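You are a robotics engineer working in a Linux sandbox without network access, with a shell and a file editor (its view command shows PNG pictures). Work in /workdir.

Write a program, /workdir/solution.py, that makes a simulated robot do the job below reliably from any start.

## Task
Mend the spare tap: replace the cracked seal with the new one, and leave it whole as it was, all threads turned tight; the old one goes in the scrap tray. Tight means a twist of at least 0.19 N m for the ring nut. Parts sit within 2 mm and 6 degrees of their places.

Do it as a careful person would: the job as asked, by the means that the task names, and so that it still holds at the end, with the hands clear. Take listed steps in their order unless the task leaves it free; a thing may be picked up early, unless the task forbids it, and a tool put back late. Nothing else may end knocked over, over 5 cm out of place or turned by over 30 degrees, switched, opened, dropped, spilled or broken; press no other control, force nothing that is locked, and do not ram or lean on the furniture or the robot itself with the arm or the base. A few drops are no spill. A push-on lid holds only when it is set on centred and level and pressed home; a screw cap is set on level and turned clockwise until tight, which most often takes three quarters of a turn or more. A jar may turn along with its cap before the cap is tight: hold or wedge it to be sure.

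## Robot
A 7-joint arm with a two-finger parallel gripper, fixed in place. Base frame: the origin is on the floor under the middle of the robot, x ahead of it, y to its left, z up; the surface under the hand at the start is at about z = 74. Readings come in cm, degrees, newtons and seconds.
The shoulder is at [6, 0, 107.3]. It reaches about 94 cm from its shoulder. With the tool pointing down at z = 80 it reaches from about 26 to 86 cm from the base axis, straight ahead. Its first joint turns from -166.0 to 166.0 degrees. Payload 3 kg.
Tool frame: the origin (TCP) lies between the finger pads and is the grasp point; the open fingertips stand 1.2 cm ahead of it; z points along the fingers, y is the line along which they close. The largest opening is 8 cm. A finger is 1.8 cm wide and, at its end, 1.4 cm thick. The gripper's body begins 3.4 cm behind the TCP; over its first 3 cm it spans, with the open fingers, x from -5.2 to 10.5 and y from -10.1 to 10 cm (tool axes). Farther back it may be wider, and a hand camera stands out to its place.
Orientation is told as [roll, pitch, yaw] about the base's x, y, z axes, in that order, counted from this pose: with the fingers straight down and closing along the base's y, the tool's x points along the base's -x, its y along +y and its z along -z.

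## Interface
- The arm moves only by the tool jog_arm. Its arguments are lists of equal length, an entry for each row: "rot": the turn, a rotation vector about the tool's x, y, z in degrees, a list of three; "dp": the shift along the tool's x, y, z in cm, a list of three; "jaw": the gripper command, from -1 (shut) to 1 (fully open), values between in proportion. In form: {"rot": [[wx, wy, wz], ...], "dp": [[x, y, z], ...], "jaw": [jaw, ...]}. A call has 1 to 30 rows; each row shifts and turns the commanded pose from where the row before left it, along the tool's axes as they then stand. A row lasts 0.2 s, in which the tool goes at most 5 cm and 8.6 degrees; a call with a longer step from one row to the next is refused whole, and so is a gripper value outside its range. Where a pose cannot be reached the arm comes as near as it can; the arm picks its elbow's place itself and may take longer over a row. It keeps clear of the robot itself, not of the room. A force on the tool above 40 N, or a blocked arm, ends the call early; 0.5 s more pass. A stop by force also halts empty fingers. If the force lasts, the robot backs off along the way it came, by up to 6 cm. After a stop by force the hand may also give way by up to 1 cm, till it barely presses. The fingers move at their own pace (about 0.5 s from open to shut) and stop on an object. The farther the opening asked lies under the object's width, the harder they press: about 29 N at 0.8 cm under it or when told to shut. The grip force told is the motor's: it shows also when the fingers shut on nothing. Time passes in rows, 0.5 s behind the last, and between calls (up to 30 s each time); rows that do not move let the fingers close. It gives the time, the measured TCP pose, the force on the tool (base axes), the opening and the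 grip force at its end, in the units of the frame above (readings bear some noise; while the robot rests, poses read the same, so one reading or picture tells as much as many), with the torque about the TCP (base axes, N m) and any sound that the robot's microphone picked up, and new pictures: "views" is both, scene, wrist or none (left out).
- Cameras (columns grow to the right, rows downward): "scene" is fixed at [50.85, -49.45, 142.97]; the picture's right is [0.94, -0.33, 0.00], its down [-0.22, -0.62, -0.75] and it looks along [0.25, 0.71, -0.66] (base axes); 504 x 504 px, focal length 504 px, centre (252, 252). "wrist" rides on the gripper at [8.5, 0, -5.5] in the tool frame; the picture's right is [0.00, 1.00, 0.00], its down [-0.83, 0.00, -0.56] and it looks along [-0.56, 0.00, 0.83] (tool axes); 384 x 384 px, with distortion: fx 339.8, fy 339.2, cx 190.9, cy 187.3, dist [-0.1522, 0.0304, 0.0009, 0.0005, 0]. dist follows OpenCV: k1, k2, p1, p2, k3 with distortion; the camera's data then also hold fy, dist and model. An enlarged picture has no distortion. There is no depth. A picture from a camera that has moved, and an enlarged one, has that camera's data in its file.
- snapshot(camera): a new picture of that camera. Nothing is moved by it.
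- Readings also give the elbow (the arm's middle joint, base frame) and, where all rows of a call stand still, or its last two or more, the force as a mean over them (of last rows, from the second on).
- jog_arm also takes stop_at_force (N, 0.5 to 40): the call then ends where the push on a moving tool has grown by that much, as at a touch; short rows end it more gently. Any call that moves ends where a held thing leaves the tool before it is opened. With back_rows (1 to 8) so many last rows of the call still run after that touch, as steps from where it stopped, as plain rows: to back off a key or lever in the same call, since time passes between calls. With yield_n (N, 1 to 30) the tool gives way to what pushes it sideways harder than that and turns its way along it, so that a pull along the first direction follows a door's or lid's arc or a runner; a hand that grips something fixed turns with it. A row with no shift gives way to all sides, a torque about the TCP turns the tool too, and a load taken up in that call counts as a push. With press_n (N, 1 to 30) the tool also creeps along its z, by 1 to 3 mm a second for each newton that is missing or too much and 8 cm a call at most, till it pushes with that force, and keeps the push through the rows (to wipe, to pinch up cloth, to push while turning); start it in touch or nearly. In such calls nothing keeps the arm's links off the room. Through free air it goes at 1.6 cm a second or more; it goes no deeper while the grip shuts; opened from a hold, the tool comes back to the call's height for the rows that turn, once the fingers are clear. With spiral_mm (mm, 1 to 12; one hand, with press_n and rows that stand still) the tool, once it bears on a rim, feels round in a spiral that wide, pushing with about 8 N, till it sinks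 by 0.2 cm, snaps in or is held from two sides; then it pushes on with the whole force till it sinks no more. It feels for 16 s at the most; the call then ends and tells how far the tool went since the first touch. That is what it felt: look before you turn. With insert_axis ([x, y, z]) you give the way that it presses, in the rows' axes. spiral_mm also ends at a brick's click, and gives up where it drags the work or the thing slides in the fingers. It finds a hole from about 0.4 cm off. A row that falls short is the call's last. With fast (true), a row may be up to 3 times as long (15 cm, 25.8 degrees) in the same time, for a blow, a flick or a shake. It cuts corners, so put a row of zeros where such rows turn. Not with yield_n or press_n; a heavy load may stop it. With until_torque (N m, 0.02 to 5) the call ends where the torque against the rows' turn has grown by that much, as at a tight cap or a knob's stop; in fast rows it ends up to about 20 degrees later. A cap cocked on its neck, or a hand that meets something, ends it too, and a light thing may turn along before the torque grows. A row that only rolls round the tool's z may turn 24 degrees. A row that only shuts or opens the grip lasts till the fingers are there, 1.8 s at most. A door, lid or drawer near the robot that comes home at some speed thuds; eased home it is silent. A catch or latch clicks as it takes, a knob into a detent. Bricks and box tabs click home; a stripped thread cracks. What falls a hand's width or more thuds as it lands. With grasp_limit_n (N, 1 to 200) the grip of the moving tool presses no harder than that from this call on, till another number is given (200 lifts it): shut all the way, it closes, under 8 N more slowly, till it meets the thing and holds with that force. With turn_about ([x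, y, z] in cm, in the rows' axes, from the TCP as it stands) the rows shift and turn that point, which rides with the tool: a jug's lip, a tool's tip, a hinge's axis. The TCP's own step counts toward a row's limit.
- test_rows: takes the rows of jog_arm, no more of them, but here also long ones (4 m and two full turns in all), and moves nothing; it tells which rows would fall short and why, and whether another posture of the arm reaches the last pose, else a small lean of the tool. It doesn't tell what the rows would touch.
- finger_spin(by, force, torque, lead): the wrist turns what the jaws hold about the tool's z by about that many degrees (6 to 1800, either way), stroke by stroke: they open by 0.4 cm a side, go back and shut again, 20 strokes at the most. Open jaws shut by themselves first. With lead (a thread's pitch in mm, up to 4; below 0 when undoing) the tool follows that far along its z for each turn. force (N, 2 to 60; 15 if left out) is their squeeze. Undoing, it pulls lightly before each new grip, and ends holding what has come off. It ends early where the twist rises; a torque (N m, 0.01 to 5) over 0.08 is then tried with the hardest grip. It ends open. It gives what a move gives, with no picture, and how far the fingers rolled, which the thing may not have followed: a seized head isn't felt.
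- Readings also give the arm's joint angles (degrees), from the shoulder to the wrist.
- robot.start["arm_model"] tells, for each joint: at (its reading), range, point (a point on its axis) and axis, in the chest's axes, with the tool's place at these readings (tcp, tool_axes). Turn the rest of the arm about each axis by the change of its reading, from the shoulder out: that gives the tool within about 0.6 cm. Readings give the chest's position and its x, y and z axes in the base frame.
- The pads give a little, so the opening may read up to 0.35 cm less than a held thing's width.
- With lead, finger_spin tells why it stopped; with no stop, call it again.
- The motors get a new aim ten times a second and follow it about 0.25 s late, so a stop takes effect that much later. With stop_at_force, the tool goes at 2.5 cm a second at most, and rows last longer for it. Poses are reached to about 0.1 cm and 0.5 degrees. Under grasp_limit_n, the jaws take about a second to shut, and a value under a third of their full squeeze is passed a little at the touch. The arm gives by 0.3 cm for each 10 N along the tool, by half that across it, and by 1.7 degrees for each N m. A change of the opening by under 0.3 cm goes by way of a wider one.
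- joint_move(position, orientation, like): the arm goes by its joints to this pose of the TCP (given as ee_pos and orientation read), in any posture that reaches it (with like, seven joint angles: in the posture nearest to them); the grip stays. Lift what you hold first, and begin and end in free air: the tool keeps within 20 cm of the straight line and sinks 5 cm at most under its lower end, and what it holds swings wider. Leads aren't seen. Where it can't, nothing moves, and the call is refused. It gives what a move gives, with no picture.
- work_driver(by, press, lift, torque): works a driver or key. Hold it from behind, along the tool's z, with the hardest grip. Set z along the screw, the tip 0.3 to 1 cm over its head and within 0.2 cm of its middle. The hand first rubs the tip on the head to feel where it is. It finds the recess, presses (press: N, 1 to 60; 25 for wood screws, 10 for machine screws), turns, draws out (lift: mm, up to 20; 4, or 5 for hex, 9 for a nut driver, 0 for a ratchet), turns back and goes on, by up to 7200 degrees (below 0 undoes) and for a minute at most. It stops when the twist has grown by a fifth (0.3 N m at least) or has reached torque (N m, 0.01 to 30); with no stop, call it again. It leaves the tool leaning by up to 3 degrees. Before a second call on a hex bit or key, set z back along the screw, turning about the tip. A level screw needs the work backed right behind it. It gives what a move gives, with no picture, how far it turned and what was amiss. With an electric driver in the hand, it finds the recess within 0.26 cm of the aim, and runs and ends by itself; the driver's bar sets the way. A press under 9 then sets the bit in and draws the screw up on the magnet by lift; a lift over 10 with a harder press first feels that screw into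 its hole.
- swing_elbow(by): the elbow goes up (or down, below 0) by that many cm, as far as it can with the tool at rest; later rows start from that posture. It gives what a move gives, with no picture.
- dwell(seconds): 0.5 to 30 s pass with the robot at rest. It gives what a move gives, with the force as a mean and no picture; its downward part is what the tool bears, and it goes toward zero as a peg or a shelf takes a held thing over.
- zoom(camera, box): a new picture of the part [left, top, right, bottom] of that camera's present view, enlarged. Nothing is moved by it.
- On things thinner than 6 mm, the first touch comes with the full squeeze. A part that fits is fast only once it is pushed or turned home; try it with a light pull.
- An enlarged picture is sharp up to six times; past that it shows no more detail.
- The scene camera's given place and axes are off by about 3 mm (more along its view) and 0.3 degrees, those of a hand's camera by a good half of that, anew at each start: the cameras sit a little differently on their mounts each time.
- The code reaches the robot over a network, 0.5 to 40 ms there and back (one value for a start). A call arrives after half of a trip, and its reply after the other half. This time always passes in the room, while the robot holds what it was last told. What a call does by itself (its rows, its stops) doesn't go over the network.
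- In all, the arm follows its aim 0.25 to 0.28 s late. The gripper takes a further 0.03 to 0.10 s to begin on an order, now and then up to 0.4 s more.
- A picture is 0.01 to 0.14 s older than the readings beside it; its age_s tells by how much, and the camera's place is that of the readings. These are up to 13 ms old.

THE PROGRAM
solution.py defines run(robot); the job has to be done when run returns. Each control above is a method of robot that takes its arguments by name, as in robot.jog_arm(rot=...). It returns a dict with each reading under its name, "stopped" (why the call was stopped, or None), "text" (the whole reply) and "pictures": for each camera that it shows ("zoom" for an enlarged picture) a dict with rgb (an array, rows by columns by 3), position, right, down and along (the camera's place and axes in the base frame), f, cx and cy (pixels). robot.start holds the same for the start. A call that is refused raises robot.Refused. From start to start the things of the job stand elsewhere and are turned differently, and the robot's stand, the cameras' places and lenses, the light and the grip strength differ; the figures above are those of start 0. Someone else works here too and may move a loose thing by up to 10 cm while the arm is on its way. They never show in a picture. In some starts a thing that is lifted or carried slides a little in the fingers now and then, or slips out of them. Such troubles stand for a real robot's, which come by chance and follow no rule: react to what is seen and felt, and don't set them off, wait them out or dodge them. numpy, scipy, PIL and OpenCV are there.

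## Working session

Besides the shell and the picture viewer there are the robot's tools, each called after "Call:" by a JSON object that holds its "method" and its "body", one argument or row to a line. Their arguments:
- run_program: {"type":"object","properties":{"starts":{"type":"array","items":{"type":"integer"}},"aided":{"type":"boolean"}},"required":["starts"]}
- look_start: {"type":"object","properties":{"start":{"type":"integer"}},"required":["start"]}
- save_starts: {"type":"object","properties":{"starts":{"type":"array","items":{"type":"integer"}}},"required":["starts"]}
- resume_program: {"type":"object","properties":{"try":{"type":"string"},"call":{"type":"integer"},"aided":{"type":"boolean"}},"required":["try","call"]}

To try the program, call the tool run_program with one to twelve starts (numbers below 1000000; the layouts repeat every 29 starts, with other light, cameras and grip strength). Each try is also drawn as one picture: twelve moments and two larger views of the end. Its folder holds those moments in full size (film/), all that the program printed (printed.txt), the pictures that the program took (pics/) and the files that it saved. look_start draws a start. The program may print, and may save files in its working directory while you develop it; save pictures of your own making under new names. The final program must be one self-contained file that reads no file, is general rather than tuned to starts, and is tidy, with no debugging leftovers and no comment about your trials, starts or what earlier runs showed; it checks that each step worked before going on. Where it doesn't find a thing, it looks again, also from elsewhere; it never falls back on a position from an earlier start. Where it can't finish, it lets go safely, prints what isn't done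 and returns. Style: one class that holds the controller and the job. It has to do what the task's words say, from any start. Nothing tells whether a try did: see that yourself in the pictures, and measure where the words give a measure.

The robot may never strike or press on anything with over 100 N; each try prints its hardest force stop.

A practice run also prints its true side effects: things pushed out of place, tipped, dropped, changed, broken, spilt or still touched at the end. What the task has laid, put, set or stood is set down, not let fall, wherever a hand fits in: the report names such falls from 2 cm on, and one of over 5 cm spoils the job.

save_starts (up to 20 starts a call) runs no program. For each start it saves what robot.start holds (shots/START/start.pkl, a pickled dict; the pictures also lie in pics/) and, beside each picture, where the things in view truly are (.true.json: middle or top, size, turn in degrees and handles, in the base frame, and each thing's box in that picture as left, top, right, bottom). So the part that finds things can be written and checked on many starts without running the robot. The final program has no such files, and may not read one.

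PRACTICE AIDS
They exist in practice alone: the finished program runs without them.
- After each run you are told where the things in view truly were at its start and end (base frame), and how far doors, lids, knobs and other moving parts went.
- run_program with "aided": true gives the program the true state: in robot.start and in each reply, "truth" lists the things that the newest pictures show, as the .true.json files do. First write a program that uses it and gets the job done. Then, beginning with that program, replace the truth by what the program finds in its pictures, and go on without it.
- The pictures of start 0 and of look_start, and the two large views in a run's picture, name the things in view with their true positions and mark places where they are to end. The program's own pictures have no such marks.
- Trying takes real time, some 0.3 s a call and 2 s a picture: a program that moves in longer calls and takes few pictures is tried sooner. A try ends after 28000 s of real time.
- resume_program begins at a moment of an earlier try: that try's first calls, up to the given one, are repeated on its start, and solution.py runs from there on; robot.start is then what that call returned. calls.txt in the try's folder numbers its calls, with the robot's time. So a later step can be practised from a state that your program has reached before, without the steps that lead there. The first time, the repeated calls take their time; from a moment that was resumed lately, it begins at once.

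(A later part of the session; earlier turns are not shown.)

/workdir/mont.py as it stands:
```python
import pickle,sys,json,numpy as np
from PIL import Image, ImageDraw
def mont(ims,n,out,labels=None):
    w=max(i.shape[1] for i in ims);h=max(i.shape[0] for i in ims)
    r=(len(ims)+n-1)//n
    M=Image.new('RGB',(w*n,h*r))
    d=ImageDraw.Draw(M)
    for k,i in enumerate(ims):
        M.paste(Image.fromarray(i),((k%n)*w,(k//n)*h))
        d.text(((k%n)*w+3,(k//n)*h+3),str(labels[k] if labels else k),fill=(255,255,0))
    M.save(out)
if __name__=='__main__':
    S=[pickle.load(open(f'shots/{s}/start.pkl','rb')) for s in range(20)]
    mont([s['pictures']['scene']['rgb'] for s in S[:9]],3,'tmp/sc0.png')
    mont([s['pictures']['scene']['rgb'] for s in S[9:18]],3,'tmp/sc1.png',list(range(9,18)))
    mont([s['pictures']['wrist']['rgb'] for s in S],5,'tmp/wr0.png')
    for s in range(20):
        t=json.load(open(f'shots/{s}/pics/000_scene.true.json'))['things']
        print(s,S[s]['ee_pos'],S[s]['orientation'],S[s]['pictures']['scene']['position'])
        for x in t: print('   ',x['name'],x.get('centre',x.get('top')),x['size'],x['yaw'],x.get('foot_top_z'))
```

```bash
cd /workdir && sed -n 481,950p src/e_class.py
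```

```text
    def lever_from_dots(self, view, origin):
        """The pose of the lever, if its dots are seen, standing at the height of origin."""
        top = origin + LEVER_TOP * UP
        pixels = find_dots(view, np.linalg.norm(top - view['origin']))
        if pixels is None:
            return None
        red, blue = (on_plane(view, pixel, top[2]) for pixel in pixels)
        if abs(np.linalg.norm(red - blue) - DOT_GAP) > 0.2:
            return None
        return at_height((red + blue) / 2, origin[2]), turn('z', azimuth_of(blue - red) - 90)

    @staticmethod
    def right_colour(name, view, pose):
        rim = circle(*PARTS[name]['face'])[:, 0] @ pose[1].T + pose[0]
        r, g, b = sample(log_colour(view, 0.7), project(view, rim)).T
        low, high = PARTS[name]['warmth']
        return np.mean((r - b > low) & (r - b < high) & (g - (r + b) / 2 < (0.6 if name == 'nut' else 0.06))) > 0.35

    def recognise(self, name, view, pose, reach=1.5, rise=0.0):
        """The pose of an upright part within reach sideways, and rise up or down, of pose; or None."""
        if name == 'lever':
            found = self.lever_from_dots(view, pose[0])
            found = found and search_outline(view, LEVER, found, LEVEL, (0, 0, 0, 0, 0, 8), (0.03, 0, 0, 0, 0, 0.4))[0]
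            return found and fit_outline([view], LEVER, found, LEVEL, (0.1, 0.1, 0, 0, 0, 1))[0]
        edges = PARTS[name]['edges']
        found = search_outline(view, edges, pose, LEVEL, (reach, reach, rise, 0, 0, 0), (0.1, 0.1, 0.1, 0, 0, 0))[0]
        found, share = fit_outline([view], edges, found, LEVEL, (0.02, 0.02, 0.1, 0, 0, 0) if rise else (0.1, 0.1, 0, 0, 0, 0))
        if share < (0.3 if rise and 'seal' in name else 0.45) or not self.right_colour(name, view, found):
            return None
        return found

    def floor_under(self, point):
        """The height of what a loose part lies on at that place."""
        for name, half, height in (('body', (6, 8), PLATE_TOP), ('tray', (6.5, 5.5), 0.4)):
            origin, axes = self.poses[name]
            if np.all(abs((point - origin) @ axes)[:2] < half):
                return self.table + height
        return self.table

    def candidates(self, name, view, centre, reach):
        """Rough poses, in a wide view, of things on the table that look like a part and are no other one."""
        edges, step = PARTS[name]['edges'], max(0.25, reach / 100)
        others = [pose[0] for other, pose in self.poses.items() if other != name and other in PARTS]
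        start = at_height(centre, self.table), self.poses.get(name, (centre, LEVEL))[1]
        table = table_mask(view)
        for pose in search_outline(view, edges[::3], start, LEVEL, (reach, reach, 0, 0, 0, 0), (step, step, 0, 0, 0, 0), 6):
            pose = search_outline(view, edges, pose, LEVEL, (0.5, 0.5, 0, 0, 0, 0), (0.1, 0.1, 0, 0, 0, 0))[0]
            lying = sample(table, project(view, pose[0] + circle(5, 0)[:, 0])).mean() > 0.3 or self.floor_under(pose[0]) > self.table
            if lying and self.right_colour(name, view, pose) and min(np.linalg.norm(pose[0] - other) for other in others) > 2:
                yield pose

    def hunt(self, name):
        """Looks for a part that is not where it was, from ever higher and other sides."""
        tap = self.poses['body'][0]
        last = self.poses.get(name, self.poses['tray'])[0]
        for centre, distance, swing in ((last, 34, 20), (last, 45, 70), (tap, 48, -30), (self.poses['tray'][0], 48, 20)):
            centre = at_height(centre, self.table)
            self.look_from(centre, distance, swing)
            wide = self.photo()
            for origin, axes in self.candidates(name, wide, centre, 0.5 * distance):
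                pose = at_height(origin, self.floor_under(origin)), axes
                found = self.recognise(name, self.close_up(pose[0] + UP, 5), pose)
                if found:
                    self.poses[name] = found
                    if name == 'spout':
                        self.aim_pipe(wide, 180)
                    return
        raise RuntimeError(f'the {name} is not to be seen')

    def aim_pipe(self, view, reach):
        """Measures which way the spout points, within reach degrees of what was thought."""
        pose = search_outline(view, PIPE, self.poses['spout'], LEVEL, (0, 0, 0, 0, 0, reach), (0.1, 0, 0, 0, 0, 1))[0]
        self.poses['spout'] = fit_outline([view], PIPE, pose, LEVEL, (0, 0, 0, 0, 0, 1))[0]

    def confirm(self, name):
        """Whether a loose part is seen near where it should be; its pose is then brought up to date."""
        view = self.close_up(self.poses[name][0] + BOXES[name][0][3] * UP, 5)
        found = self.recognise(name, view, self.poses[name])
        if found:
            self.poses[name] = found
            if name == 'spout':
                self.aim_pipe(view, 25)
        return bool(found)

    def seen_on_tap(self, name):
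        """Whether a part is the topmost on the tap; its pose is then brought up to date."""
        azimuth = {'lever': azimuth_of(self.poses['body'][1][:, 0]) + 180,
                   'nut': self.bearing(self.poses['body'][0]) + 45}.get(name)
        view = self.inspect_tap(azimuth)
        origin, axes = self.seat(name)
        if 'seal' in name:
            view = self.close_up(origin + UP, 4.5)
        found = self.recognise(name, view, (origin + 0.6 * UP * (name != 'lever'), axes), 0, 0.9)
        if found:
            self.poses[name] = found
        return bool(found)

    # ---- handling

    def grasp(self, name, p, R, without):
        """Comes straight down on a part and shuts the fingers on it."""
        self.open(8 if self.on_tap(name) and 'seal' in name else self.opening(name))
        gap = 1.5 if self.clearance(p, R, self.width, without) > 2 else 9
        self.move(p + min(self.p[2] - p[2], gap + BOXES[name][0][3]) * UP, R)
        self.settle(at_height(p, self.p[2]), R, 0.15)
        if self.feel(p, R, 8) and self.p[2] > p[2] + 0.2:
            raise RuntimeError(f'the hand met something on its way down to the {name}')
        self.settle(p, R, 0.06)
        self.squeeze(PARTS[name]['squeeze'])
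        self.take_hold(name)

    def take_hold(self, name):
        if abs(self.width - PARTS[name]['width']) > 0.35:
            raise RuntimeError(f'the fingers shut to {self.width:.1f} cm instead of on the {name}')
        origin, axes = self.poses[name]
        if name != 'lever':
            axes = turn('z', azimuth_of(self.R[:, 1]) - 90)
        self.held, self.in_hand = name, (self.R.T @ (origin - self.p) * (1, 0, 1), self.R.T @ axes)

    def measure_hold(self):
        """Sees how the held part sits in the fingers."""
        name, pose = self.held, self.held_pose()
        edges = PARTS[name].get('held', PARTS[name]['edges'])
        view = self.photo() if name in ('lever', 'spout') else self.close_up(pose[0] + UP, 3.6)
        frame = turn('z', azimuth_of(self.R[:, 1]) - 90)
        if name == 'lever':
            origin, axes = search_outline(view, DOTS, pose, frame, (1, 0.08, 1, 0, 0, 0), (0.04, 0.04, 0.04, 0, 0, 0))[0]
            top, axes = search_outline(view, raised(LEVER, -LEVER_TOP), (origin + LEVER_TOP * axes[:, 2], axes), frame,
                                       (0, 0, 0, 0, 20, 6), (0.03, 0, 0, 0, 0.5, 0.5))[0]
            found = top - LEVER_TOP * axes[:, 2], axes
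        else:
            found = search_outline(view, edges, pose, frame, (0.8, 0, 1.0, 0, 15, 0), (0.1, 0.1, 0.1, 0, 3, 0))[0]
        found, share = fit_outline([view], edges, found, frame, (0.1, 0.05, 0.3, 0.5, 2, name == 'lever'))
        if share < 0.35:
            raise RuntimeError(f'the {name} is not seen as it should sit in the fingers')
        self.in_hand = self.R.T @ (found[0] - self.p), self.R.T @ found[1]

    def pick_up(self, name):
        """Takes a loose part from wherever it lies now."""
        for _ in range(4):
            p, R = self.table_grip(name)
            self.open(self.opening(name))
            self.travel(p + 8 * UP, R)
            before = self.poses[name][0]
            if not self.confirm(name):
                self.hunt(name)
                continue
            if name in ('lever', 'spout') or np.linalg.norm(self.poses[name][0] - before) > 1:
                p, near = self.table_grip(name)
                if angle_between(near, R) > 25:
                    continue
                R = near
            else:
                p = p + self.poses[name][0] - before
            self.grasp(name, p, R, (name,))
            return
        raise RuntimeError(f'the {name} was not found again')

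    def held_height(self):
        return self.held_pose()[0][2] - self.table

    def slide_to(self, height, force, step):
        """Moves the held part up or down the tap, giving way sideways. Returns whether nothing stopped it."""
        for _ in range(5):
            if not self.feel(self.p + (height - self.held_height()) * UP, self.R, force, step):
                return True
            if not self.give_way():
                break
        return False

    def lift_off(self):
        """Draws the held part straight up until it is clear of the stem."""
        if self.held_height() < STEM_TOP + 0.5 and not self.slide_to(STEM_TOP + 1, 9, 0.5):
            raise RuntimeError(f'the {self.held} sticks on the tap')

    def release(self, opening):
        """Opens the fingers and draws the hand up."""
        name, self.poses[self.held] = self.held, self.held_pose()
        self.open(opening)
        self.move(self.p + 8 * UP, self.R, 2.2, rest=1)
        return name

    def park(self):
        """Sets the held part down on a free place of the table."""
        for _ in range(3):
            spot, axes = self.parking_place()
            p, R = self.tool_for((spot, axes))
            self.travel(p + 6 * UP, R)
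            self.measure_hold()
            p, R = self.tool_for((spot, axes))
            if not self.feel(p + 0.8 * UP, R, 5) and self.feel(p - 0.8 * UP, R, 4, 0.15):
                break
            self.strange = fill_hull(self.strange, spot + circle(6, 0)[:, 0], 11)
        else:
            raise RuntimeError(f'no free place was found for the {self.held}')
        name = self.release(self.opening(self.held))
        self.poses[name] = at_height(self.poses[name][0], self.table), axes
        if not self.confirm(name):
            self.hunt(name)

    def lower_onto_tap(self, axes, depth):
        """Threads the held part over the shaft until its underside is depth over the table, or
        rests on something that near to it. Where it catches, it is tried a little to the side."""
        part = PARTS[self.held]

        def tool_at(height, aside=(0, 0)):
            return self.tool_for((self.poses['body'][0] + axes @ (*aside, height), axes))

        self.travel(*tool_at(STEM_TOP + 2))
        self.measure_hold()
        self.settle(*tool_at(STEM_TOP + 0.8), 0.1)
        if part['entry'] < STEM_TOP and self.feel(*tool_at(part['entry'] + 0.6), 6, 0.4):
            raise RuntimeError(f'the {self.held} met the top of the tap')
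        for aside in NUDGES:
            self.settle(*tool_at(part['entry'] + 0.4, aside))
            if self.slide_to(max(depth, part['entry'] - 2), 6, 0.2) and depth < part['entry'] - 2:
                self.give_way()
                self.slide_to(depth, 7, 0.4)
            if self.held_height() < depth + 0.3:
                return
            self.slide_to(part['entry'] + 0.6, 9, 0.5)
            self.measure_hold()
        raise RuntimeError(f'the {self.held} does not go down on the tap')

    def press_home(self, force):
        """Sets the held part, which is just over its seat, firmly down on it."""
        seat = PARTS[self.held]['seat']
        for _ in range(3):
            if self.slide_to(seat - 0.8, force, 0.12):
                raise RuntimeError(f'no seat is felt under the {self.held}')
            if self.held_height() < seat + 0.2:
                return
        raise RuntimeError(f'the {self.held} stands proud of its seat')

    # ---- the nut

    def twist(self, angle, lead, step=24, **options):
        """Lets the fingers move, then rolls the tool, clockwise from above if angle is positive."""
        count = max(1, int(np.ceil(abs(angle) / step)))
        parts = np.r_[0, np.full(count, angle / count)]
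        return self.jog(np.outer(parts, UP), np.outer(parts * lead / 360, UP), **options)

    def roll_of_hand(self):
        """The hand's turn from the arm's bearing, counted through the wrist's own range."""
        return wrap(azimuth_of(self.R[:, 1]) - 90 - self.bearing(self.p) - sum(STROKE) / 2) + sum(STROKE) / 2

    def reach_back(self, roll):
        """Opens the fingers and rolls them round the nut to a new turn."""
        self.jaw = 0.5
        self.twist(self.roll_of_hand() - roll, 0)
        nut = self.poses['nut'][0]
        self.move(at_height(nut, max(nut[2], self.seat('nut')[0][2]) + PARTS['nut']['grasp'][2]), hand(self.bearing(nut) + roll))

    def turn_nut(self, angle, force, lead=PITCH, **options):
        """Grips and turns the nut and keeps count of its height. Returns whether it went all the way."""
        before, self.jaw = self.roll_of_hand(), -1.0
        done = self.twist(angle, lead, grasp_limit_n=force, **options)
        if abs(self.width - PARTS['nut']['width']) > 0.35:
            raise RuntimeError(f'the fingers shut to {self.width:.1f} cm instead of on the nut')
        origin, axes = self.poses['nut']
        self.poses['nut'] = origin + (self.roll_of_hand() - before) / 360 * PITCH * UP, axes
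        return done

    def nut_is_free(self):
        """Gives the nut a light pull."""
        p, R = self.p, self.R
        self.squeeze(25)
        self.rest()
        before = self.reply['mean force'][2]
        self.move(p + 0.3 * UP, R, 0.2, rest=3)
        if abs(self.reply['mean force'][2] - before) < 3:
            self.poses['nut'] = self.poses['nut'][0] + self.p - p, self.poses['nut'][1]
            return True
        self.move(p, R)
        return False

    def unscrew_nut(self):
        self.held = None
        for stroke in range(16):
            self.reach_back(STROKE[0])
            if not self.turn_nut(STROKE[0] - STROKE[1], 200 if stroke < 2 else 15):
                raise RuntimeError(f"the hand was stopped while undoing the nut ({self.reply['stopped']})")
            if self.poses['nut'][0][2] > self.seat('nut')[0][2] + 0.85 and self.nut_is_free():
                self.take_hold('nut')
                return
        raise RuntimeError('the nut does not come off its thread')

    def screw_on_nut(self):
        """Runs the nut down its thread and turns it tight."""
        for stroke in range(16):
            if not self.turn_nut(self.roll_of_hand() - STROKE[0], 15, until_torque=0.12) and self.tighten_nut():
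                return
            self.reach_back(STROKE[1])
        raise RuntimeError('the nut does not come tight')

    def tighten_nut(self):
        """Turns on with the hardest grip. Returns whether the nut bore well over the twist asked for."""
        self.reach_back(STROKE[1] - 60)
        self.squeeze(200)
        slack, borne = self.reply['torque'][2], 0
        for _ in range(14):
            self.turn_nut(6, 200, lead=0, step=3)
            twist = self.reply['torque'][2] - slack
            borne += twist > 1.25 * TIGHT
            if twist > 2.2 * TIGHT or borne >= 5:
                return True
        return False

    # ---- the steps of the job

    def take_off(self, name):
        """Takes the topmost part off the tap and lays it on the table."""
        if not self.on_tap(name) or not self.seen_on_tap(name):
            self.pick_up(name)
        else:
            origin, axes = self.poses[name]
            if name == 'spout':
                p, R = self.table_grip(name)
                self.travel(p + 13 * UP, R)
            else:
                R = hand(azimuth_of(self.R[:, 1]) - 90)
                p = at_height(self.poses['body'][0] + 0.1 * axes[:, 0] if name == 'lever' else origin, origin[2]) + PARTS[name]['grasp']
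            self.grasp(name, p, R, ('body',))
            if name == 'nut':
                self.unscrew_nut()
            self.lift_off()
        self.park()

    def scrap_old_seal(self):
        name = 'old seal'
        if self.on_tap(name) and self.seen_on_tap(name):
            self.poses[name] = self.seat(name)
            p, R = self.shaft_grip()
            self.open()
            self.travel(p + 16 * UP, R)
            self.grasp(name, p, R, ('body',))
            self.lift_off()
        else:
            self.pick_up(name)
        for _ in range(3):
            p, R = self.tray_grip()
            self.travel(p + 17 * UP, R)
            if self.follow_tray() < 1.5:
                break
        self.measure_hold()
        R = self.R
        p = self.poses['tray'][0] + 2.4 * UP - R @ (self.in_hand[0] + self.in_hand[1][:, 2] / 2)
        self.move(p + 5 * UP, R)
        if self.feel(p + 0.6 * UP, R, 5) or not self.feel(p - 1.8 * UP, R, 2.5, 0.15):
            raise RuntimeError('the floor of the tray was not felt where it should be')
        self.release(6.3)
        self.poses[name] = at_height(self.poses[name][0], self.table + 0.4), LEVEL
        if not self.confirm(name):
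            self.hunt(name)
        if not self.in_tray(name):
            raise RuntimeError('the old seal does not lie in the tray')

    def in_tray(self, name):
        origin, axes = self.poses['tray']
        return np.all(abs((self.poses[name][0] - origin) @ axes) < (4.5, 3.5, 1.5))

    def follow_tray(self):
        """Finds the tray from where the hand is, or else from higher up. Returns how far it has moved."""
        old = self.poses['tray']
        for distance in (0, 45, 55):
            if distance:
                self.rise(self.table + distance - 12)
            view = self.photo()
            for reach, spin in ((1.6, 12), (12, 45)):
                pose = search_outline(view, TRAY[::2], old, LEVEL, (reach, reach, 0, 0, 0, spin), (0.4, 0.4, 0, 0, 0, 4))[0]
                pose, share = fit_outline([view], TRAY, pose, LEVEL, (0.3, 0.3, 0, 0, 0, 2))
                r, g, b = sample(log_colour(view, 1), project(view, rectangle(10, 8, 1, 10)[:, 0] @ pose[1].T + pose[0])).T
                if share > 0.35 and np.mean(r - g > 0.5) > 0.55:
                    self.poses['tray'] = pose
                    return np.linalg.norm(pose[0] - old[0])
        raise RuntimeError('the scrap tray is not to be seen')

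    def fit_new_seal(self):
        """The seal can be picked off the table only with a steep hand and seated only with a level
        one, so the hand swings round it, lightly held, once the shaft keeps it upright."""
        name = 'new seal'
        if not self.on_tap(name):
            self.inspect_tap()
            self.pick_up(name)
            level = self.shaft_grip()[1]
            azimuth = azimuth_of(level[:, 2])
            self.lower_onto_tap(turn('z', azimuth + 180), 9.6)
            centre = self.held_pose()[0] + UP / 2
            pivot = self.R.T @ (centre - self.p)
            self.squeeze(4)
            for tilt in (55, 66, 78, 70):
                R = side_hand(azimuth, tilt)
                self.move(centre - R @ pivot, R, spin=4)
            self.squeeze(8)
            self.in_hand = pivot - R.T @ UP / 2, R.T @ turn('z', azimuth + 180)
            self.give_way()
            self.slide_to(PARTS[name]['seat'] + 0.6, 6, 0.3)
            self.press_home(3)
            self.release(8)
        self.check_seated(name)

    def put_on(self, name):
        """Takes a part from the table and sets it in its seat."""
        if not self.on_tap(name):
            self.pick_up(name)
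            body = self.poses['body']
            if name in ('lever', 'spout'):
                axes = body[1]
            else:
                axes = turn('z', self.bearing(body[0]) + 135) if name == 'nut' else turn('z', azimuth_of(self.R[:, 1]) - 90)
            if name == 'nut':
                self.lower_onto_tap(axes, 12.3)
                self.poses[name], self.held = self.held_pose(), None
                self.screw_on_nut()
                self.take_hold(name)
            else:
                self.lower_onto_tap(axes, PARTS[name]['seat'] + 0.3)
                self.press_home(7)
            self.release(self.opening(name))
        self.check_seated(name)

    def check_seated(self, name):
        if not self.seen_on_tap(name):
            raise RuntimeError(f'the {name} is not seen on the tap')
        if abs(self.poses[name][0][2] - self.seat(name)[0][2]) > 0.4:
            raise RuntimeError(f'the {name} is not down in its seat')

    def clear_hand(self):
        """Lays down whatever is held and lifts the open hand out of the work."""
        try:
            if self.held:
                if np.linalg.norm((self.held_pose()[0] - self.poses['body'][0])[:2]) < 2:
                    self.lift_off()
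                self.park()
        except RuntimeError as trouble:
            print(f'While emptying the hand: {trouble}')
            if self.held:
                self.poses[self.held], self.held = self.held_pose(), None
                self.feel(at_height(self.p, self.table + 1.3), self.R, 4, 0.3)
        self.open(min(8.0, self.width + 2.5))
        self.line(at_height(self.p, max(self.p[2], self.table + 24)), self.R, 2.0)

    def steps(self):
        steps = [('find the tap', self.find_tap), ('look the table over', self.plan_room)]
        steps += [(f'take off the {name}', partial(self.take_off, name)) for name in ('lever', 'cover', 'nut', 'spout')]
        steps += [('put the old seal in the tray', self.scrap_old_seal), ('fit the new seal', self.fit_new_seal)]
        return steps + [(f'put back the {name}', partial(self.put_on, name)) for name in ('spout', 'nut', 'cover', 'lever')]

    def work(self):
        steps = self.steps()
        for index, (words, step) in enumerate(steps):
            for _ in range(ATTEMPTS):
                try:
                    step()
                    break
                except (RuntimeError, self.robot.Refused) as trouble:
                    print(f'Trying to {words}: {trouble}')
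                    self.clear_hand()
            else:
                print('Not done: ' + '; '.join(words for words, _ in steps[index:]))
                return
        self.clear_hand()
        print('The tap is whole again with its new seal, and the old seal lies in the tray.')


def run(robot):
    TapMender(robot).work()
```

```bash
cd /workdir && cat src/dev.py ed.py && cat dims.py | head -60 && cat lay.py && ls runs && ls runs/020_start1 | head -30
```

```text
# ================= dev instrumentation (never part of the final file)
import pickle as _pk, time as _tm
from PIL import Image as _Im
np.set_printoptions(precision=2, suppress=True, linewidth=200)
_S = dict(n=0, me=None, log=open('log.txt', 'w'), depth=0)
def L(*a):
    me = _S['me']
    print('%6.1f' % (me.reply['time_s'] if me else 0), ' ' * _S['depth'], *a, file=_S['log'], flush=True)
_fit = fit_outline
def fit_outline(views, edges, pose, frame, spread):
    out, share = _fit(views, edges, pose, frame, spread)
    v = views[0]; _S['k'] = _S.get('k', 0) + 1
    im = cv2.resize(v['rgb'], None, fx=1.5, fy=1.5, interpolation=cv2.INTER_CUBIC); px, n, sh = outline_pixels(v, edges, out)
    for u in px[sh]: cv2.circle(im, tuple(((u + .5) * 1.5 - .5).round().astype(int).tolist()), 1, (255, 255, 0), -1)
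    _Im.fromarray(im).save('o%03d.jpg' % _S['k'], quality=88)
    L('fit o%03d v%s' % (_S['k'], v.get('id')), len(edges), out[0], 'az %.1f lean %.1f share %.2f' % (azimuth_of(out[1][:, 0]), lean_of(out[1]), share))
    return out, share
NAMES = {'lever': 'tap lever', 'cover': 'cover ring', 'nut': 'ring nut', 'spout': 'glide ring', 'old seal': 'cracked seal', 'new seal': 'new seal', 'body': 'tap body', 'tray': 'scrap'}
class Counter:
    def __init__(s, r): s._r = r; s.n = 0; s.start = r.start; s.Refused = r.Refused
    def __getattr__(s, k):
        f = getattr(s._r, k)
        def g(**a):
            s.n += 1; return f(**a)
        return g
RESUME = None   # (state file) written at the start of each step
LAST = 99; VERBOSE = False
class Dev(TapMender):
    def __init__(s, robot):
        s.truth = {}; s.first = 0
        if RESUME:
            d = _pk.load(open(RESUME, 'rb')); new = robot.start; robot = Counter(robot); robot.start = d.pop('start'); robot.n = d.pop('ncall')
            super().__init__(robot); _S['me'] = s; s.__dict__.update(d); s.read(new if 'ee_pos' in new else s.reply)
        else:
            super().__init__(Counter(robot)); _S['me'] = s
    def steps(s):
        def w(i, f):
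            done = []
            def g():
                if not done:
                    done.append(1)
                    d = {k: v for k, v in s.__dict__.items() if k not in ('robot', 'calibration')}; d.update(first=i, ncall=s.robot.n, start=s.robot.start)
                    _pk.dump(d, open('st%02d_%d.pkl' % (i, s.robot.n), 'wb'))
                f()
            return g
        return [(t, w(i, f)) for i, (t, f) in enumerate(super().steps())][s.first:LAST + 1]
    def read(s, reply):
        new = reply is not getattr(s, 'reply', None)
        super().read(reply)
        t = reply.get('truth')
        if t is not None:
            for x in (t.get('things', t) if isinstance(t, dict) else t): s.truth[x['name']] = x
        if new and reply.get('stopped'): L('STOP', s.p, reply['contact_force'], reply['torque'], s.width, reply['stopped'][:70])
        if new and reply.get('sound'): L('SOUND', reply['sound'])
    def hand_view(s, reply, kind):
        t = reply.get('truth')
        if t is not None:
            for x in (t.get('things', t) if isinstance(t, dict) else t): s.truth[x['name']] = x
        v = super().hand_view(reply, kind); _S['n'] += 1; v['id'] = _S['n']
        _pk.dump(dict(v, tcp=s.p, R=s.R, poses=dict(s.poses), held=s.held, in_hand=s.in_hand, table=s.table, truth=dict(s.truth), mount=s.mount), open('v%03d.pkl' % _S['n'], 'wb'))
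        return v
    def settle(s, p, R, within=0.035):
        n = s.robot.n; e = []
        mv = s.move
        def m2(*a, **k):
            mv(*a, **k); e.append((s.p - p).round(2).tolist())
        s.move = m2; e0 = (s.p - p).round(2).tolist()
        try: super().settle(p, R, within)
        finally: del s.move
        if e and VERBOSE: L('settle', e0, e)
    def tr(s, name):
        x = s.truth.get(NAMES[name])
        return '' if not x else 'TRUE %s yaw %s tilt %s %s' % (x.get('centre', x.get('top')), x['yaw'], x.get('tilt'), x.get('foot_top_z', ''))
def _wrap(name, after):
    f = getattr(TapMender, name)
    def g(s, *a, **k):
        t0 = _tm.process_time(); _S['depth'] += 1
        try: r = f(s, *a, **k)
        except Exception as e:
            L('!!', name, repr(e)[:120]); raise
        finally: _S['depth'] -= 1
        m = after(s, r, *a, **k)
        if m is not None: L(name, m, '[%.1fs]' % (_tm.process_time() - t0) if _tm.process_time() - t0 > 1.5 and name not in ('take_off', 'put_on') else '')
        return r
    setattr(Dev, name, g)
_P = lambda p: '%s az %.1f' % (p[0], azimuth_of(p[1][:, 0]))
_H = lambda s: '%s pitch %.1f w %.2f' % (s.in_hand[0], np.degrees(np.arctan2(s.in_hand[1][0, 2], -s.in_hand[1][2, 2])), s.width)
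_Q = lambda s: np.degrees(s.joints).round().astype(int).tolist()
def _map(s, r):
    h = s.heights(); im = np.stack([np.clip(h * 12, 0, 255), s.bare * 90, (h > 0) * 120], -1).astype(np.uint8)
    for p, R in s.kept_free: im[cells(hand_points(8) @ R.T + p)] = 255
    _Im.fromarray(im[::-1, ::-1]).save('map%03d.png' % _S['n'])
    return [(p.round(1).tolist(), round(wrap(azimuth_of(R[:, 2]) - s.bearing(p)))) for p, R in s.kept_free]
for _n, _a in dict(
    calibrate=lambda s, r: 'mount %s table %.2f n %d rms %.2f offset %s body %s %s' % (s.mount, s.table, (len(s.calibration.fun) - 7) // 4, np.std(s.calibration.fun), s.offset, _P(s.poses['body']), s.tr('body')),
    plan_room=_map, parking_place=lambda s, r: (_map(s, r) and None, _P(r), 'clear %.1f' % s.clearance(*s.tool_for(r)))[1:],
    inspect_tap=lambda s, r, *a: _P(s.poses['body']) + ' ' + s.tr('body'),
    confirm=lambda s, r, n: '%s %s %s %s' % (n, r, _P(s.poses[n]), s.tr(n)),
    hunt=lambda s, r, n: '%s %s %s' % (n, _P(s.poses[n]), s.tr(n)),
    seen_on_tap=lambda s, r, n: '%s %s %s dz %.2f %s' % (n, r, _P(s.poses[n]), s.poses[n][0][2] - s.seat(n)[0][2], s.tr(n)),
    grasp=lambda s, r, n, p, R, w: '%s err %s F %s %s q %s clear %.1f' % (n, s.p - p, s.reply['contact_force'], _H(s), _Q(s), s.clearance(p, R, s.opening(n), w)),
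    measure_hold=lambda s, r, **k: '%s %s %s -> %s %s' % (s.held, k, _H(s), s.held_pose()[0], s.tr(s.held)),
    lower_onto_tap=lambda s, r, *a: '%s F %s q %s' % (s.held_pose()[0], s.reply['contact_force'], _Q(s)),
    press_home=lambda s, r, *a: '%s F %s' % (s.held_pose()[0], s.reply['contact_force']),
    give_way=lambda s, r: '%s %s F %s' % (r, s.p, s.reply.get('mean force')),
    turn_nut=lambda s, r, a, f, **k: '%.0f z %.2f tcp %s F %s T %s q3 %d' % (a, s.poses['nut'][0][2], s.p, s.reply['contact_force'], s.reply['torque'][2], _Q(s)[2]),
    nut_is_free=lambda s, r: r, follow_tray=lambda s, r: '%.1f %s %s' % (r, _P(s.poses['tray']), s.tr('tray')),
    swing_over=lambda s, r, *a: None if r else 'FAILED', release=lambda s, r, *a: '%s %s' % (r, s.poses[r][0]),
    take_off=lambda s, r, n: n + ' =====', put_on=lambda s, r, n: n + ' =====', scrap_old_seal=lambda s, r: '=====', fit_new_seal=lambda s, r: '=====', clear_hand=lambda s, r: '',
).items(): _wrap(_n, _a)
def run(robot):
    Dev(robot).work()
class F:
    def __init__(s,f): s.f='/workdir/src/'+f; s.s=open(s.f).read()
    def rep(s,a,b,new):
        i=s.s.index(a);j=s.s.index(b,i) if b else len(s.s);s.s=s.s[:i]+new+s.s[j:];return s
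    def sub(s,a,b):
        assert s.s.count(a)==1,(a,s.s.count(a));s.s=s.s.replace(a,b);return s
    def save(s): open(s.f,'w').write(s.s)
from tap import *
import pickle
from PIL import Image
from mont import mont
np.set_printoptions(precision=3,suppress=True,linewidth=160)
def V(run,k): return pickle.load(open(f'/workdir/runs/{run}/v{k:03d}.pkl','rb'))
def overlay(view,edges,pose,k=1.3):
    im=cv2.resize(view['rgb'],None,fx=k,fy=k,interpolation=cv2.INTER_CUBIC);px,n,sh=outline_pixels(view,edges,pose)
    for u in px[sh]: cv2.circle(im,tuple(((u+.5)*k-.5).round().astype(int).tolist()),1,(255,0,0),-1)
    return im
def bundle(views,make,x0,windows=(0.15,0.1,0.06,0.04,0.03,0.03),prior=0.3):
    """make(x)->edges in base frame"""
    x=np.array(x0,float);P=(np.zeros(3),LEVEL);G=[colour_gradient(v,1.0) for v in views]
    for w in windows:
        rows=[np.eye(len(x))/prior*.03];tg=[(np.array(x0)-x)/prior*.03];res=[]
        for v,g in zip(views,G):
            E=make(x);sc=v['focal'][0]/np.linalg.norm(E[:,0].mean(0)-v['origin']);px,n,sh=outline_pixels(v,E,P)
            J=np.array([np.sum((outline_pixels(v,make(x+.001*e),P)[0]-px)*n,1)/.001 for e in np.eye(len(x))]).T/sc
            o=np.linspace(-1.5,1.5,61)*w;pr=edge_contrast(g,px[:,None]+o[:,None]*sc*n[:,None],n[:,None])
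            pk=(pr[:,1:-1]>pr[:,:-2])&(pr[:,1:-1]>=pr[:,2:]);me=pk*pr[:,1:-1]*np.exp(-.5*(o[1:-1]/w)**2);i=me.argmax(1)+1;c=pr[np.arange(len(i)),i]*pk.any(1)
            W=np.sqrt(sh*c/(c+.2)/(1+(2.5*o[i]/w)**2));rows.append(J*W[:,None]);tg.append(o[i]*W);res.append(np.sqrt(np.sum((o[i]*W)**2)/np.sum(W**2)))
        x+=np.linalg.lstsq(np.vstack(rows),np.concatenate(tg),rcond=None)[0]
    return x,np.array(res)
def rz(views,c,rs,zs):
    G=[colour_gradient(v,1.0) for v in views];M=np.zeros((len(zs),len(rs)))
    for j,r in enumerate(rs):
        E=circle(r,0,0,60)
        for v,g in zip(views,G):
            px,n,sh=outline_pixels(v,E,(np.array(c)+np.outer(zs,UP),LEVEL));k=edge_contrast(g,px,n);M[:,j]+=(sh*k/(k+.2)).mean(1)/len(views)
    from scipy.ndimage import maximum_filter
    pk=np.argwhere((M==maximum_filter(M,(9,7))));pk=sorted(pk.tolist(),key=lambda a:-M[a[0],a[1]])[:12]
    return [(round(float(rs[j]),2),round(float(zs[i]),2),round(float(M[i,j]),2)) for i,j in pk]
import json,pickle,numpy as np
def truth(s):
    T={}
    for c in ('scene','wrist'):
        for x in json.load(open(f'shots/{s}/pics/000_{c}.true.json'))['things']: T[x['name']]=x
    return T
def start(s): return pickle.load(open(f'shots/{s}/start.pkl','rb'))
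if __name__=='__main__':
  for s in range(29):
    T=truth(s);t=T['tap body'];c=np.array(t['centre'][:2]);az=np.degrees(np.arctan2(c[1],c[0]))
    w=lambda a:(a+180)%360-180
    f=lambda n:(np.round(np.array(T[n].get('centre',T[n].get('top'))[:2])-c).tolist(),T[n]['yaw']) if n in T else None
    print(s,c,'r%.0f az%.0f spout rel %.0f'%(np.hypot(*c),az,w(t['yaw']-90-az-180)),'seal',f('new seal')[0],'tray',f('scrap')[0],'leaf',f('leaflet'),T.get('leaflet',{}).get('size'),'soap',f('soap bottle'),start(s)['chest position'][2],t['foot_top_z'][0])
003_start1
004_start1
005_start1
006_start1
007_start1
008_start1
009_start1
010_start1
011_start1
012_start1
013_start1
014_start1
015_start1
016_start1
017_start0
017_start15
017_start2
017_start25
017_start7
017_start8
018_start1
019_start1
020_start1
020_start2
021_start10
021_start3
021_start4
021_start5
021_start6
021_start7
021_start8
021_start9
022_start5
calls.txt
film
film.png
log.txt
map015.png
map017.png
map023.png
map027.png
map031.png
o001.jpg
o002.jpg
o003.jpg
o004.jpg
o005.jpg
o006.jpg
o007.jpg
o008.jpg
o009.jpg
o010.jpg
o011.jpg
o012.jpg
o013.jpg
o014.jpg
o015.jpg
o016.jpg
o017.jpg
o018.jpg
o019.jpg
o020.jpg
o021.jpg
```

```bash
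cd /workdir && cat runs/020_start1/log.txt | cut -c1-230 | grep -v "turn_nut" | head -150; cat runs/020_start1/printed.txt | tail
```

```text
  41.2  calibrate mount [-0.    0.02 -0.24  0.09 -0.12  0.08] table 74.01 n 8 rms 0.68 offset [-0.12 -0.   -0.01] body [65.98 26.81 74.01] az 148.5 TRUE [66.1, 26.8, 82.2] yaw -121.0 tilt 0 [74.0, 90.4] 
  41.2  fit o001 v15 100 [66.08 26.86 74.01] az 149.0 lean 0.0 share 0.89
  41.2  plan_room [([65.6, 27.1, 79.4], -60), ([47.8, 15.2, 76.9], -60), ([67.8, 3.8, 75.7], -45)] [9.4s]
  57.8     fit o002 v16 100 [65.89 26.85 74.01] az 149.1 lean 0.0 share 0.87
  57.8    inspect_tap [65.98 26.81 74.01] az 149.1 TRUE [66.1, 26.8, 82.2] yaw -121.0 tilt 0 [74.0, 90.4] 
  57.8    fit o003 v17 94 [65.91 26.86 88.81] az 151.6 lean 0.0 share 0.76
  57.8   seen_on_tap lever True [65.91 26.86 88.81] az 151.6 dz 0.00 TRUE [63.7, 28.2, 90.0] yaw -121.0 tilt 4 [88.3, 91.7] 
  69.0   grasp lever err [-0.03 -0.01  0.05] F [-0.1, 0.9, -0.3] [-0.03  0.    1.65] pitch -0.1 w 3.94 q [26, 30, -2, 102, 2, 48, 54] clear 14.2 
  70.8   parking_place ('[49.98 44.81 74.01] az 151.6', 'clear 4.6') 
  77.5    fit o004 v18 94 [50.23 44.71 79.91] az 151.6 lean 4.9 share 0.74
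  77.5   measure_hold lever {} [-0.21  0.03  1.62] pitch 4.8 w 3.94 -> [50.23 44.71 79.91] TRUE [47.8, 46.2, 81.1] yaw -121.0 tilt 4 [79.4, 82.8] 
  82.8   STOP [49.83 44.79 75.7 ] [-0.8, 0.1, 0.4] [0.0, -0.03, 0.0] 3.94 stopped in row 8: the force on the tool changed by as much as was aske
  86.9   release lever [49.92 44.78 74.07] 
  86.9   confirm lever False [49.92 44.78 74.01] az 151.6 TRUE [47.7, 46.2, 75.4] yaw -122.0 tilt 0 [74.0, 76.8] 
  93.0    fit o005 v21 94 [49.93 44.82 74.01] az 148.4 lean 0.0 share 0.85
  93.0   hunt lever [49.93 44.82 74.01] az 148.4 TRUE [47.7, 46.2, 75.4] yaw -122.0 tilt 0 [74.0, 76.8] 
  93.0  take_off lever ===== 
  97.7     fit o006 v22 100 [66.06 26.84 74.01] az 149.3 lean 0.0 share 0.71
  97.7     fit o007 v23 40 [65.96 26.85 74.01] az 149.3 lean 0.0 share 0.85
  97.7    inspect_tap [65.96 26.85 74.01] az 149.3 TRUE [66.1, 26.8, 82.2] yaw -121.0 tilt 0 [74.0, 90.4] 
  97.7    fit o008 v23 160 [65.97 26.85 87.26] az 149.3 lean 0.0 share 0.92
  97.7   seen_on_tap cover True [65.97 26.85 87.26] az 149.3 dz 0.05 TRUE [66.1, 26.8, 87.9] yaw -121.0 tilt 0 [87.2, 88.6] 
 104.7   grasp cover err [ 0.    0.02 -0.02] F [-0.8, 0.1, 0.0] [ 0.03 -0.    1.38] pitch -0.2 w 4.57 q [23, 32, 1, 102, -1, 46, -44] clear 9.0 
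 107.0   parking_place ('[69.96 -7.15 74.01] az 68.7', 'clear 5.5') 
 114.3    fit o009 v24 160 [69.86 -7.13 80.15] az 68.7 lean 0.3 share 0.95
 114.3   measure_hold cover {} [ 0.04 -0.    1.36] pitch -0.5 w 4.57 -> [69.86 -7.13 80.15] TRUE [69.9, -7.2, 80.8] yaw -121.0 tilt 0 [80.1, 81.5] 
 119.7   STOP [70.13 -7.11 75.4 ] [0.5, -0.1, 0.3] [0.0, -0.01, 0.01] 4.57 stopped in row 7: the force on the tool changed by as much as was aske
 123.8   release cover [70.12 -7.13 74.03] 
 123.8    fit o010 v25 160 [70.11 -7.13 74.01] az 68.7 lean 0.0 share 0.93
 123.8   confirm cover True [70.11 -7.13 74.01] az 68.7 TRUE [70.2, -7.2, 74.7] yaw -121.0 tilt 0 [74.0, 75.4] 
 123.8  take_off cover ===== 
 130.1     fit o011 v26 100 [66.07 26.81 74.01] az 149.2 lean 0.0 share 0.69
 130.1     fit o012 v27 40 [65.97 26.8  74.01] az 149.2 lean 0.0 share 0.82
 130.1    inspect_tap [65.97 26.8  74.01] az 149.2 TRUE [66.1, 26.8, 82.2] yaw -121.0 tilt 0 [74.0, 90.4] 
 130.1    fit o013 v27 120 [65.98 26.81 85.57] az 149.2 lean 0.0 share 0.78
 130.1   seen_on_tap nut True [65.98 26.81 85.57] az 149.2 dz 0.06 TRUE [66.1, 26.8, 86.4] yaw -121.0 tilt 0 [85.5, 87.2] 
 140.1   grasp nut err [ 0.02  0.03 -0.  ] F [0.7, 0.2, -0.4] [0.04 0.   1.85] pitch 0.0 w 4.61 q [22, 33, 2, 102, -2, 45, -44] clear 9.0 
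 203.2   nut_is_free False 
 216.3   nut_is_free False 
 228.2   nut_is_free True 
 230.8   parking_place ('[51.97 -1.2  74.01] az -170.2', 'clear 5.0') 
 238.1    fit o014 v28 120 [51.88 -1.28 79.96] az -170.2 lean 0.3 share 0.99
 238.1   measure_hold nut {} [-0.01 -0.    1.92] pitch 0.3 w 4.67 -> [51.88 -1.28 79.96] TRUE [52.0, -1.3, 80.8] yaw 118.0 tilt 0 [79.9, 81.7] 
 243.5   STOP [52.04 -1.19 75.92] [-0.8, 0.1, 0.8] [0.02, -0.03, -0.01] 4.67 stopped in row 8: the force on the tool changed by as much as was aske
 247.6   release nut [52.04 -1.18 74.  ] 
 247.6    fit o015 v29 120 [52.1  -1.13 74.01] az -170.2 lean 0.0 share 0.98
 247.6   confirm nut True [52.1  -1.13 74.01] az -170.2 TRUE [52.2, -1.2, 74.8] yaw 118.0 tilt 0 [74.0, 75.7] 
 247.6  take_off nut ===== 
 255.0     fit o016 v30 100 [66.08 26.82 74.01] az 149.2 lean 0.0 share 0.79
 255.0     fit o017 v31 40 [65.98 26.81 74.01] az 149.2 lean 0.0 share 0.82
 255.0    inspect_tap [65.98 26.81 74.01] az 149.2 TRUE [66.1, 26.8, 82.2] yaw -121.0 tilt 0 [74.0, 90.4] 
 255.0    fit o018 v31 160 [65.93 26.82 79.65] az 149.2 lean 0.0 share 0.52
 255.0   seen_on_tap spout True [65.93 26.82 79.65] az 149.2 dz 0.14 TRUE [66.0, 26.8, 85.1] yaw -121.0 tilt 2 [84.5, 85.7] 
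 272.1   grasp spout err [-0.04  0.03 -0.02] F [0.2, -0.1, -0.2] [ 3.82 -0.    5.03] pitch 16.0 w 1.85 q [31, 31, -2, 114, -27, 29, -96] clear 14.0 
 277.5   parking_place ('[ 59.98 -11.19  74.01] az 168.9', 'clear 4.5') 
 285.7    fit o019 v32 220 [ 59.9  -11.25  79.6 ] az 168.9 lean 0.4 share 0.80
 285.7   measure_hold spout {} [ 3.77 -0.02  5.25] pitch 15.9 w 1.85 -> [ 59.9  -11.25  79.6 ] TRUE [60.1, -11.3, 85.1] yaw -101.0 tilt 0 [84.6, 85.6] 
 291.5   STOP [ 54.98 -10.17  78.08] [0.2, -0.6, -0.6] [0.03, 0.02, -0.01] 1.85 stopped in row 9: the force on the tool changed by as much as was aske
 295.6   release spout [ 59.96 -11.15  74.06] 
 295.6    fit o020 v33 160 [ 60.   -11.16  74.01] az 168.9 lean 0.0 share 0.90
 295.6    fit o021 v33 48 [ 60.   -11.16  74.01] az 167.7 lean 0.0 share 0.80
 295.6   confirm spout True [ 60.   -11.16  74.01] az 167.7 TRUE [60.1, -11.2, 79.5] yaw -101.0 tilt 0 [79.0, 80.0] 
 295.6  take_off spout ===== 
 302.6     fit o022 v34 100 [66.07 26.82 74.01] az 149.3 lean 0.0 share 0.89
 302.6     fit o023 v35 40 [65.97 26.82 74.01] az 149.3 lean 0.0 share 0.85
 302.6    inspect_tap [65.97 26.82 74.01] az 149.3 TRUE [66.1, 26.8, 82.2] yaw -121.0 tilt 0 [74.0, 90.4] 
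 302.6    fit o024 v36 160 [65.99 26.81 78.3 ] az 149.3 lean 0.0 share 0.53
 302.6   seen_on_tap old seal True [65.99 26.81 78.3 ] az 149.3 dz -0.21 TRUE [66.1, 26.8, 79.0] yaw -121.0 tilt 0 [78.5, 79.5] 
 323.5   grasp old seal err [ 0.02 -0.04 -0.  ] F [0.5, -0.4, 0.3] [-0.67 -0.    0.7 ] pitch 69.8 w 5.01 q [38, 47, -1, 104, -94, 64, -32] clear 10.0 
 336.6    fit o025 v37 80 [48.31 15.03 74.  ] az 2.6 lean 0.0 share 0.26
 336.6    fit o026 v37 80 [48.31 15.03 74.  ] az 2.6 lean 0.0 share 0.26
 341.3    fit o027 v38 80 [48.35 15.05 74.  ] az 3.5 lean 0.0 share 0.28
 341.3    fit o028 v38 80 [48.35 15.05 74.  ] az 3.5 lean 0.0 share 0.28
 345.7    fit o029 v39 80 [48.23 15.26 74.  ] az 0.2 lean 0.0 share 0.42
 345.7   follow_tray 0.3 [48.23 15.26 74.  ] az 0.2 TRUE [48.4, 15.0, 74.4] yaw 179.0 tilt None  [5.8s]
 345.7    fit o030 v40 160 [ 47.68  15.49 115.96] az 139.7 lean 32.1 share 0.96
 345.7   measure_hold old seal {} [-0.74 -0.03  0.83] pitch 66.9 w 5.01 -> [ 47.68  15.49 115.96] TRUE [48.0, 15.3, 116.4] yaw -126.0 tilt 34 [114.5, 118.4] 
 353.9   STOP [48.19 15.3  76.78] [0.1, 0.1, 0.2] [0.0, -0.01, -0.02] 5.01 stopped in row 8: the force on the tool changed by as much as was aske
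 358.0   release old seal [48.1  15.41 75.68] 
 358.0    fit o031 v41 160 [47.78 15.65 74.41] az 0.0 lean 0.0 share 0.89
 358.0   confirm old seal True [47.78 15.65 74.41] az 0.0 TRUE [47.9, 15.6, 74.9] yaw -123.0 tilt 0 [74.4, 75.4] 
 358.0  scrap_old_seal ===== [11.6s]
 363.2    fit o032 v42 100 [66.08 26.86 74.01] az 149.3 lean 0.0 share 0.88
 363.2    fit o033 v43 40 [65.97 26.85 74.01] az 149.3 lean 0.0 share 0.90
 363.2   inspect_tap [65.97 26.85 74.01] az 149.3 TRUE [66.1, 26.8, 82.2] yaw -121.0 tilt 0 [74.0, 90.4] 
 371.5    fit o034 v44 160 [68.33  3.39 74.01] az 0.0 lean 0.0 share 0.97
 371.5   confirm new seal True [68.33  3.39 74.01] az 0.0 TRUE [68.5, 3.3, 74.5] yaw 135.0 tilt 0 [74.0, 75.0] 
 377.9   grasp new seal err [ 0.03 -0.03 -0.  ] F [0.1, 0.1, -0.5] [-1.07 -0.    1.3 ] pitch 45.0 w 5.02 q [9, 41, -3, 112, -100, 31, -39] clear 3.9 
 377.9    fit o035 v45 160 [68.33  3.4  74.01] az 138.3 lean 0.0 share 0.96
 377.9   measure_hold new seal {'resting': True} [-1.08 -0.02  1.29] pitch 45.0 w 5.02 -> [68.33  3.4  74.01] TRUE [68.5, 3.4, 74.5] yaw 135.0 tilt 0 [74.0, 75.0] 
 385.5     fit o036 v46 160 [65.98 26.87 92.42] az 144.5 lean 0.7 share 0.87
 385.5    measure_hold new seal {} [-1.11 -0.01  1.29] pitch 45.4 w 5.02 -> [65.98 26.87 92.42] TRUE [66.1, 26.8, 92.9] yaw 141.0 tilt 0 [92.4, 93.5] 
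 398.0    give_way False [65.83 26.87 86.52] F [-0.02, 0.28, -0.13] 
 399.3   lower_onto_tap [65.95 26.81 83.49] F [0.3, -0.8, -0.2] q [24, 34, 8, 109, -77, 46, -54] 
 408.7   give_way False [65.41 27.18 85.02] F [0.0, -0.18, 0.13] 
 414.5    STOP [65.44 27.14 80.07] [-0.3, 0.4, 0.8] [-0.01, -0.03, 0.02] 5.02 stopped in row 9: the force on the tool changed by as much as was aske
 415.6    give_way False [65.39 27.17 80.07] F [1.05, 0.14, 0.34] 
 415.6   press_home [65.89 26.83 78.53] F [2.8, 0.0, -0.2] 
 419.8   release new seal [65.89 26.83 78.53] 
 426.5     fit o037 v47 100 [66.06 26.84 74.01] az 149.2 lean 0.0 share 0.86
 426.5     fit o038 v48 40 [65.96 26.83 74.01] az 149.2 lean 0.0 share 0.80
 426.5    inspect_tap [65.96 26.83 74.01] az 149.2 TRUE [66.1, 26.8, 82.2] yaw -121.0 tilt 0 [74.0, 90.4] 
 426.5    fit o039 v49 160 [65.96 26.83 78.38] az 149.2 lean 0.0 share 0.54
 426.5   seen_on_tap new seal True [65.96 26.83 78.38] az 149.2 dz -0.13 TRUE [66.1, 26.8, 79.0] yaw 137.0 tilt 0 [78.5, 79.5] 
 426.5  fit_new_seal ===== [4.7s]
 436.3    fit o040 v50 160 [ 59.99 -11.17  74.01] az 167.7 lean 0.0 share 0.84
 436.3    fit o041 v50 48 [ 59.99 -11.17  74.01] az 167.7 lean 0.0 share 0.85
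 436.3   confirm spout True [ 59.99 -11.17  74.01] az 167.7 TRUE [60.1, -11.2, 79.5] yaw -101.0 tilt 0 [79.0, 80.0] 
 447.9   grasp spout err [ 0.    0.1  -0.05] F [-0.3, -0.1, 1.1] [3.79 0.   4.99] pitch 16.0 w 1.85 q [-10, 27, 0, 144, 5, -7, -183] clear 4.5 
 447.9    fit o042 v51 220 [ 59.99 -11.06  74.01] az 167.5 lean 0.0 share 0.73
 447.9   measure_hold spout {'resting': True} [ 3.77 -0.01  4.98] pitch 16.0 w 1.85 -> [ 59.99 -11.06  74.01] TRUE [60.1, -11.1, 79.5] yaw -102.0 tilt 0 [79.0, 80.0] 
 455.9     fit o043 v52 220 [66.02 26.78 92.51] az 149.0 lean 0.4 share 0.88
 455.9    measure_hold spout {} [ 3.77 -0.06  4.96] pitch 16.1 w 1.85 -> [66.02 26.78 92.51] TRUE [66.1, 26.7, 98.0] yaw -120.0 tilt 0 [97.5, 98.5] 
 469.5    give_way False [61.58 29.33 88.55] F [-0.13, 0.05, -2.03] 
 472.7   lower_onto_tap [65.96 26.76 79.73] F [0.9, 2.4, -1.3] q [21, 32, 8, 113, -36, 32, -92] 
 474.5    STOP [61.59 29.28 83.22] [-0.3, 0.6, -0.3] [0.02, -0.01, 0.04] 1.85 stopped in row 7: the force on the tool changed by as much as was aske
 475.6    give_way False [61.6  29.29 83.22] F [0.03, 0.49, 0.29] 
 475.6   press_home [65.94 26.78 79.53] F [-0.9, -0.2, -0.8] 
 479.8   release spout [65.94 26.78 79.53] 
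 484.2     fit o044 v53 100 [66.08 26.86 74.01] az 149.2 lean 0.0 share 0.81
 484.2     fit o045 v54 40 [65.98 26.84 74.01] az 149.2 lean 0.0 share 0.85
 484.2    inspect_tap [65.98 26.84 74.01] az 149.2 TRUE [66.1, 26.8, 82.2] yaw -121.0 tilt 0 [74.0, 90.4] 
 484.2    fit o046 v54 160 [65.95 26.82 79.47] az 149.2 lean 0.0 share 0.46
 484.2   seen_on_tap spout True [65.95 26.82 79.47] az 149.2 dz -0.04 TRUE [66.0, 26.8, 85.0] yaw -120.0 tilt 1 [84.5, 85.6] 
 484.2  put_on spout ===== 
 490.8    fit o047 v55 120 [52.11 -1.16 74.01] az -170.2 lean 0.0 share 0.83
 490.8   confirm nut True [52.11 -1.16 74.01] az -170.2 TRUE [52.2, -1.2, 74.8] yaw 118.0 tilt 0 [74.0, 75.7] 
 500.9   grasp nut err [-0.08 -0.02  0.  ] F [0.2, -0.4, 0.6] [-0.07 -0.    1.85] pitch -0.1 w 4.65 q [0, 25, -1, 142, 1, 12, -46] clear 4.0 
 500.9    fit o048 v56 120 [52.14 -1.04 74.01] az 43.5 lean 0.0 share 0.69
 500.9   measure_hold nut {'resting': True} [-0.17  0.03  1.85] pitch -0.1 w 4.65 -> [52.14 -1.04 74.01] TRUE [52.1, -1.2, 74.9] yaw 118.0 tilt 0 [74.1, 75.8] 
 508.2     fit o049 v57 120 [66.11 26.92 92.39] az 159.4 lean 0.4 share 0.94
 508.2    measure_hold nut {} [-0.05 -0.01  1.79] pitch -0.0 w 4.65 -> [66.11 26.92 92.39] TRUE [66.3, 26.9, 93.2] yaw -126.0 tilt 0 [92.4, 94.1] 
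 519.0   lower_onto_tap [65.98 26.8  86.45] F [0.0, -4.0, 1.2] q [20, 32, 4, 102, -3, 46, -133] 
 587.4    STOP [66.   26.78 87.45] [-1.2, 0.0, 0.4] [0.03, 0.01, -0.01] 4.64 stopped in row 4: the torque grew by the amount asked; the commanded p
 601.9   release nut [65.99 26.8  85.54] 
 605.6     fit o050 v58 100 [66.07 26.84 74.01] az 149.2 lean 0.0 share 0.69
 605.6     fit o051 v59 40 [65.97 26.83 74.01] az 149.2 lean 0.0 share 0.88
 605.6    inspect_tap [65.97 26.83 74.01] az 149.2 TRUE [66.1, 26.8, 82.2] yaw -121.0 tilt 0 [74.0, 90.4] 
 605.6    fit o052 v59 120 [65.98 26.84 85.57] az 149.2 lean 0.0 share 0.80
 605.6   seen_on_tap nut True [65.98 26.84 85.57] az 149.2 dz 0.06 TRUE [66.1, 26.8, 86.4] yaw -125.0 tilt 0 [85.5, 87.2] 
 605.6  put_on nut ===== 
 611.2    fit o053 v60 160 [70.14 -7.14 74.01] az 68.7 lean 0.0 share 0.94
 611.2   confirm cover True [70.14 -7.14 74.01] az 68.7 TRUE [70.2, -7.2, 74.7] yaw -121.0 tilt 0 [74.0, 75.4] 
 620.8   grasp cover err [-0.01  0.01 -0.03] F [-0.7, 0.2, 0.4] [-0.01 -0.    1.37] pitch 0.3 w 4.63 q [-7, 45, 0, 102, -1, 33, -44] clear 9.3 
 620.8    fit o054 v61 160 [70.14 -7.13 74.01] az 38.7 lean 0.0 share 0.91
 620.8   measure_hold cover {'resting': True} [-0.02 -0.01  1.37] pitch 0.3 w 4.63 -> [70.14 -7.13 74.01] TRUE [70.2, -7.2, 74.7] yaw -121.0 tilt 0 [74.0, 75.4] 
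 628.4     fit o055 v62 160 [65.9  26.83 92.48] az 38.7 lean 0.2 share 0.94
 628.4    measure_hold cover {} [0.   0.04 1.36] pitch 0.1 w 4.63 -> [65.9  26.83 92.48] TRUE [66.0, 26.8, 93.2] yaw -121.0 tilt 0 [92.5, 93.9] 
 638.6   lower_onto_tap [66.04 26.79 87.52] F [-0.7, -0.3, 0.2] q [16, 32, 9, 102, -7, 47, -10] 
 640.5    STOP [66.06 26.79 88.61] [-0.2, -0.8, -0.2] [0.04, -0.03, 0.0] 4.63 stopped in row 7: the force on the tool changed by as much as was aske
The tap is whole again with its new seal, and the old seal lies in the tray.
```

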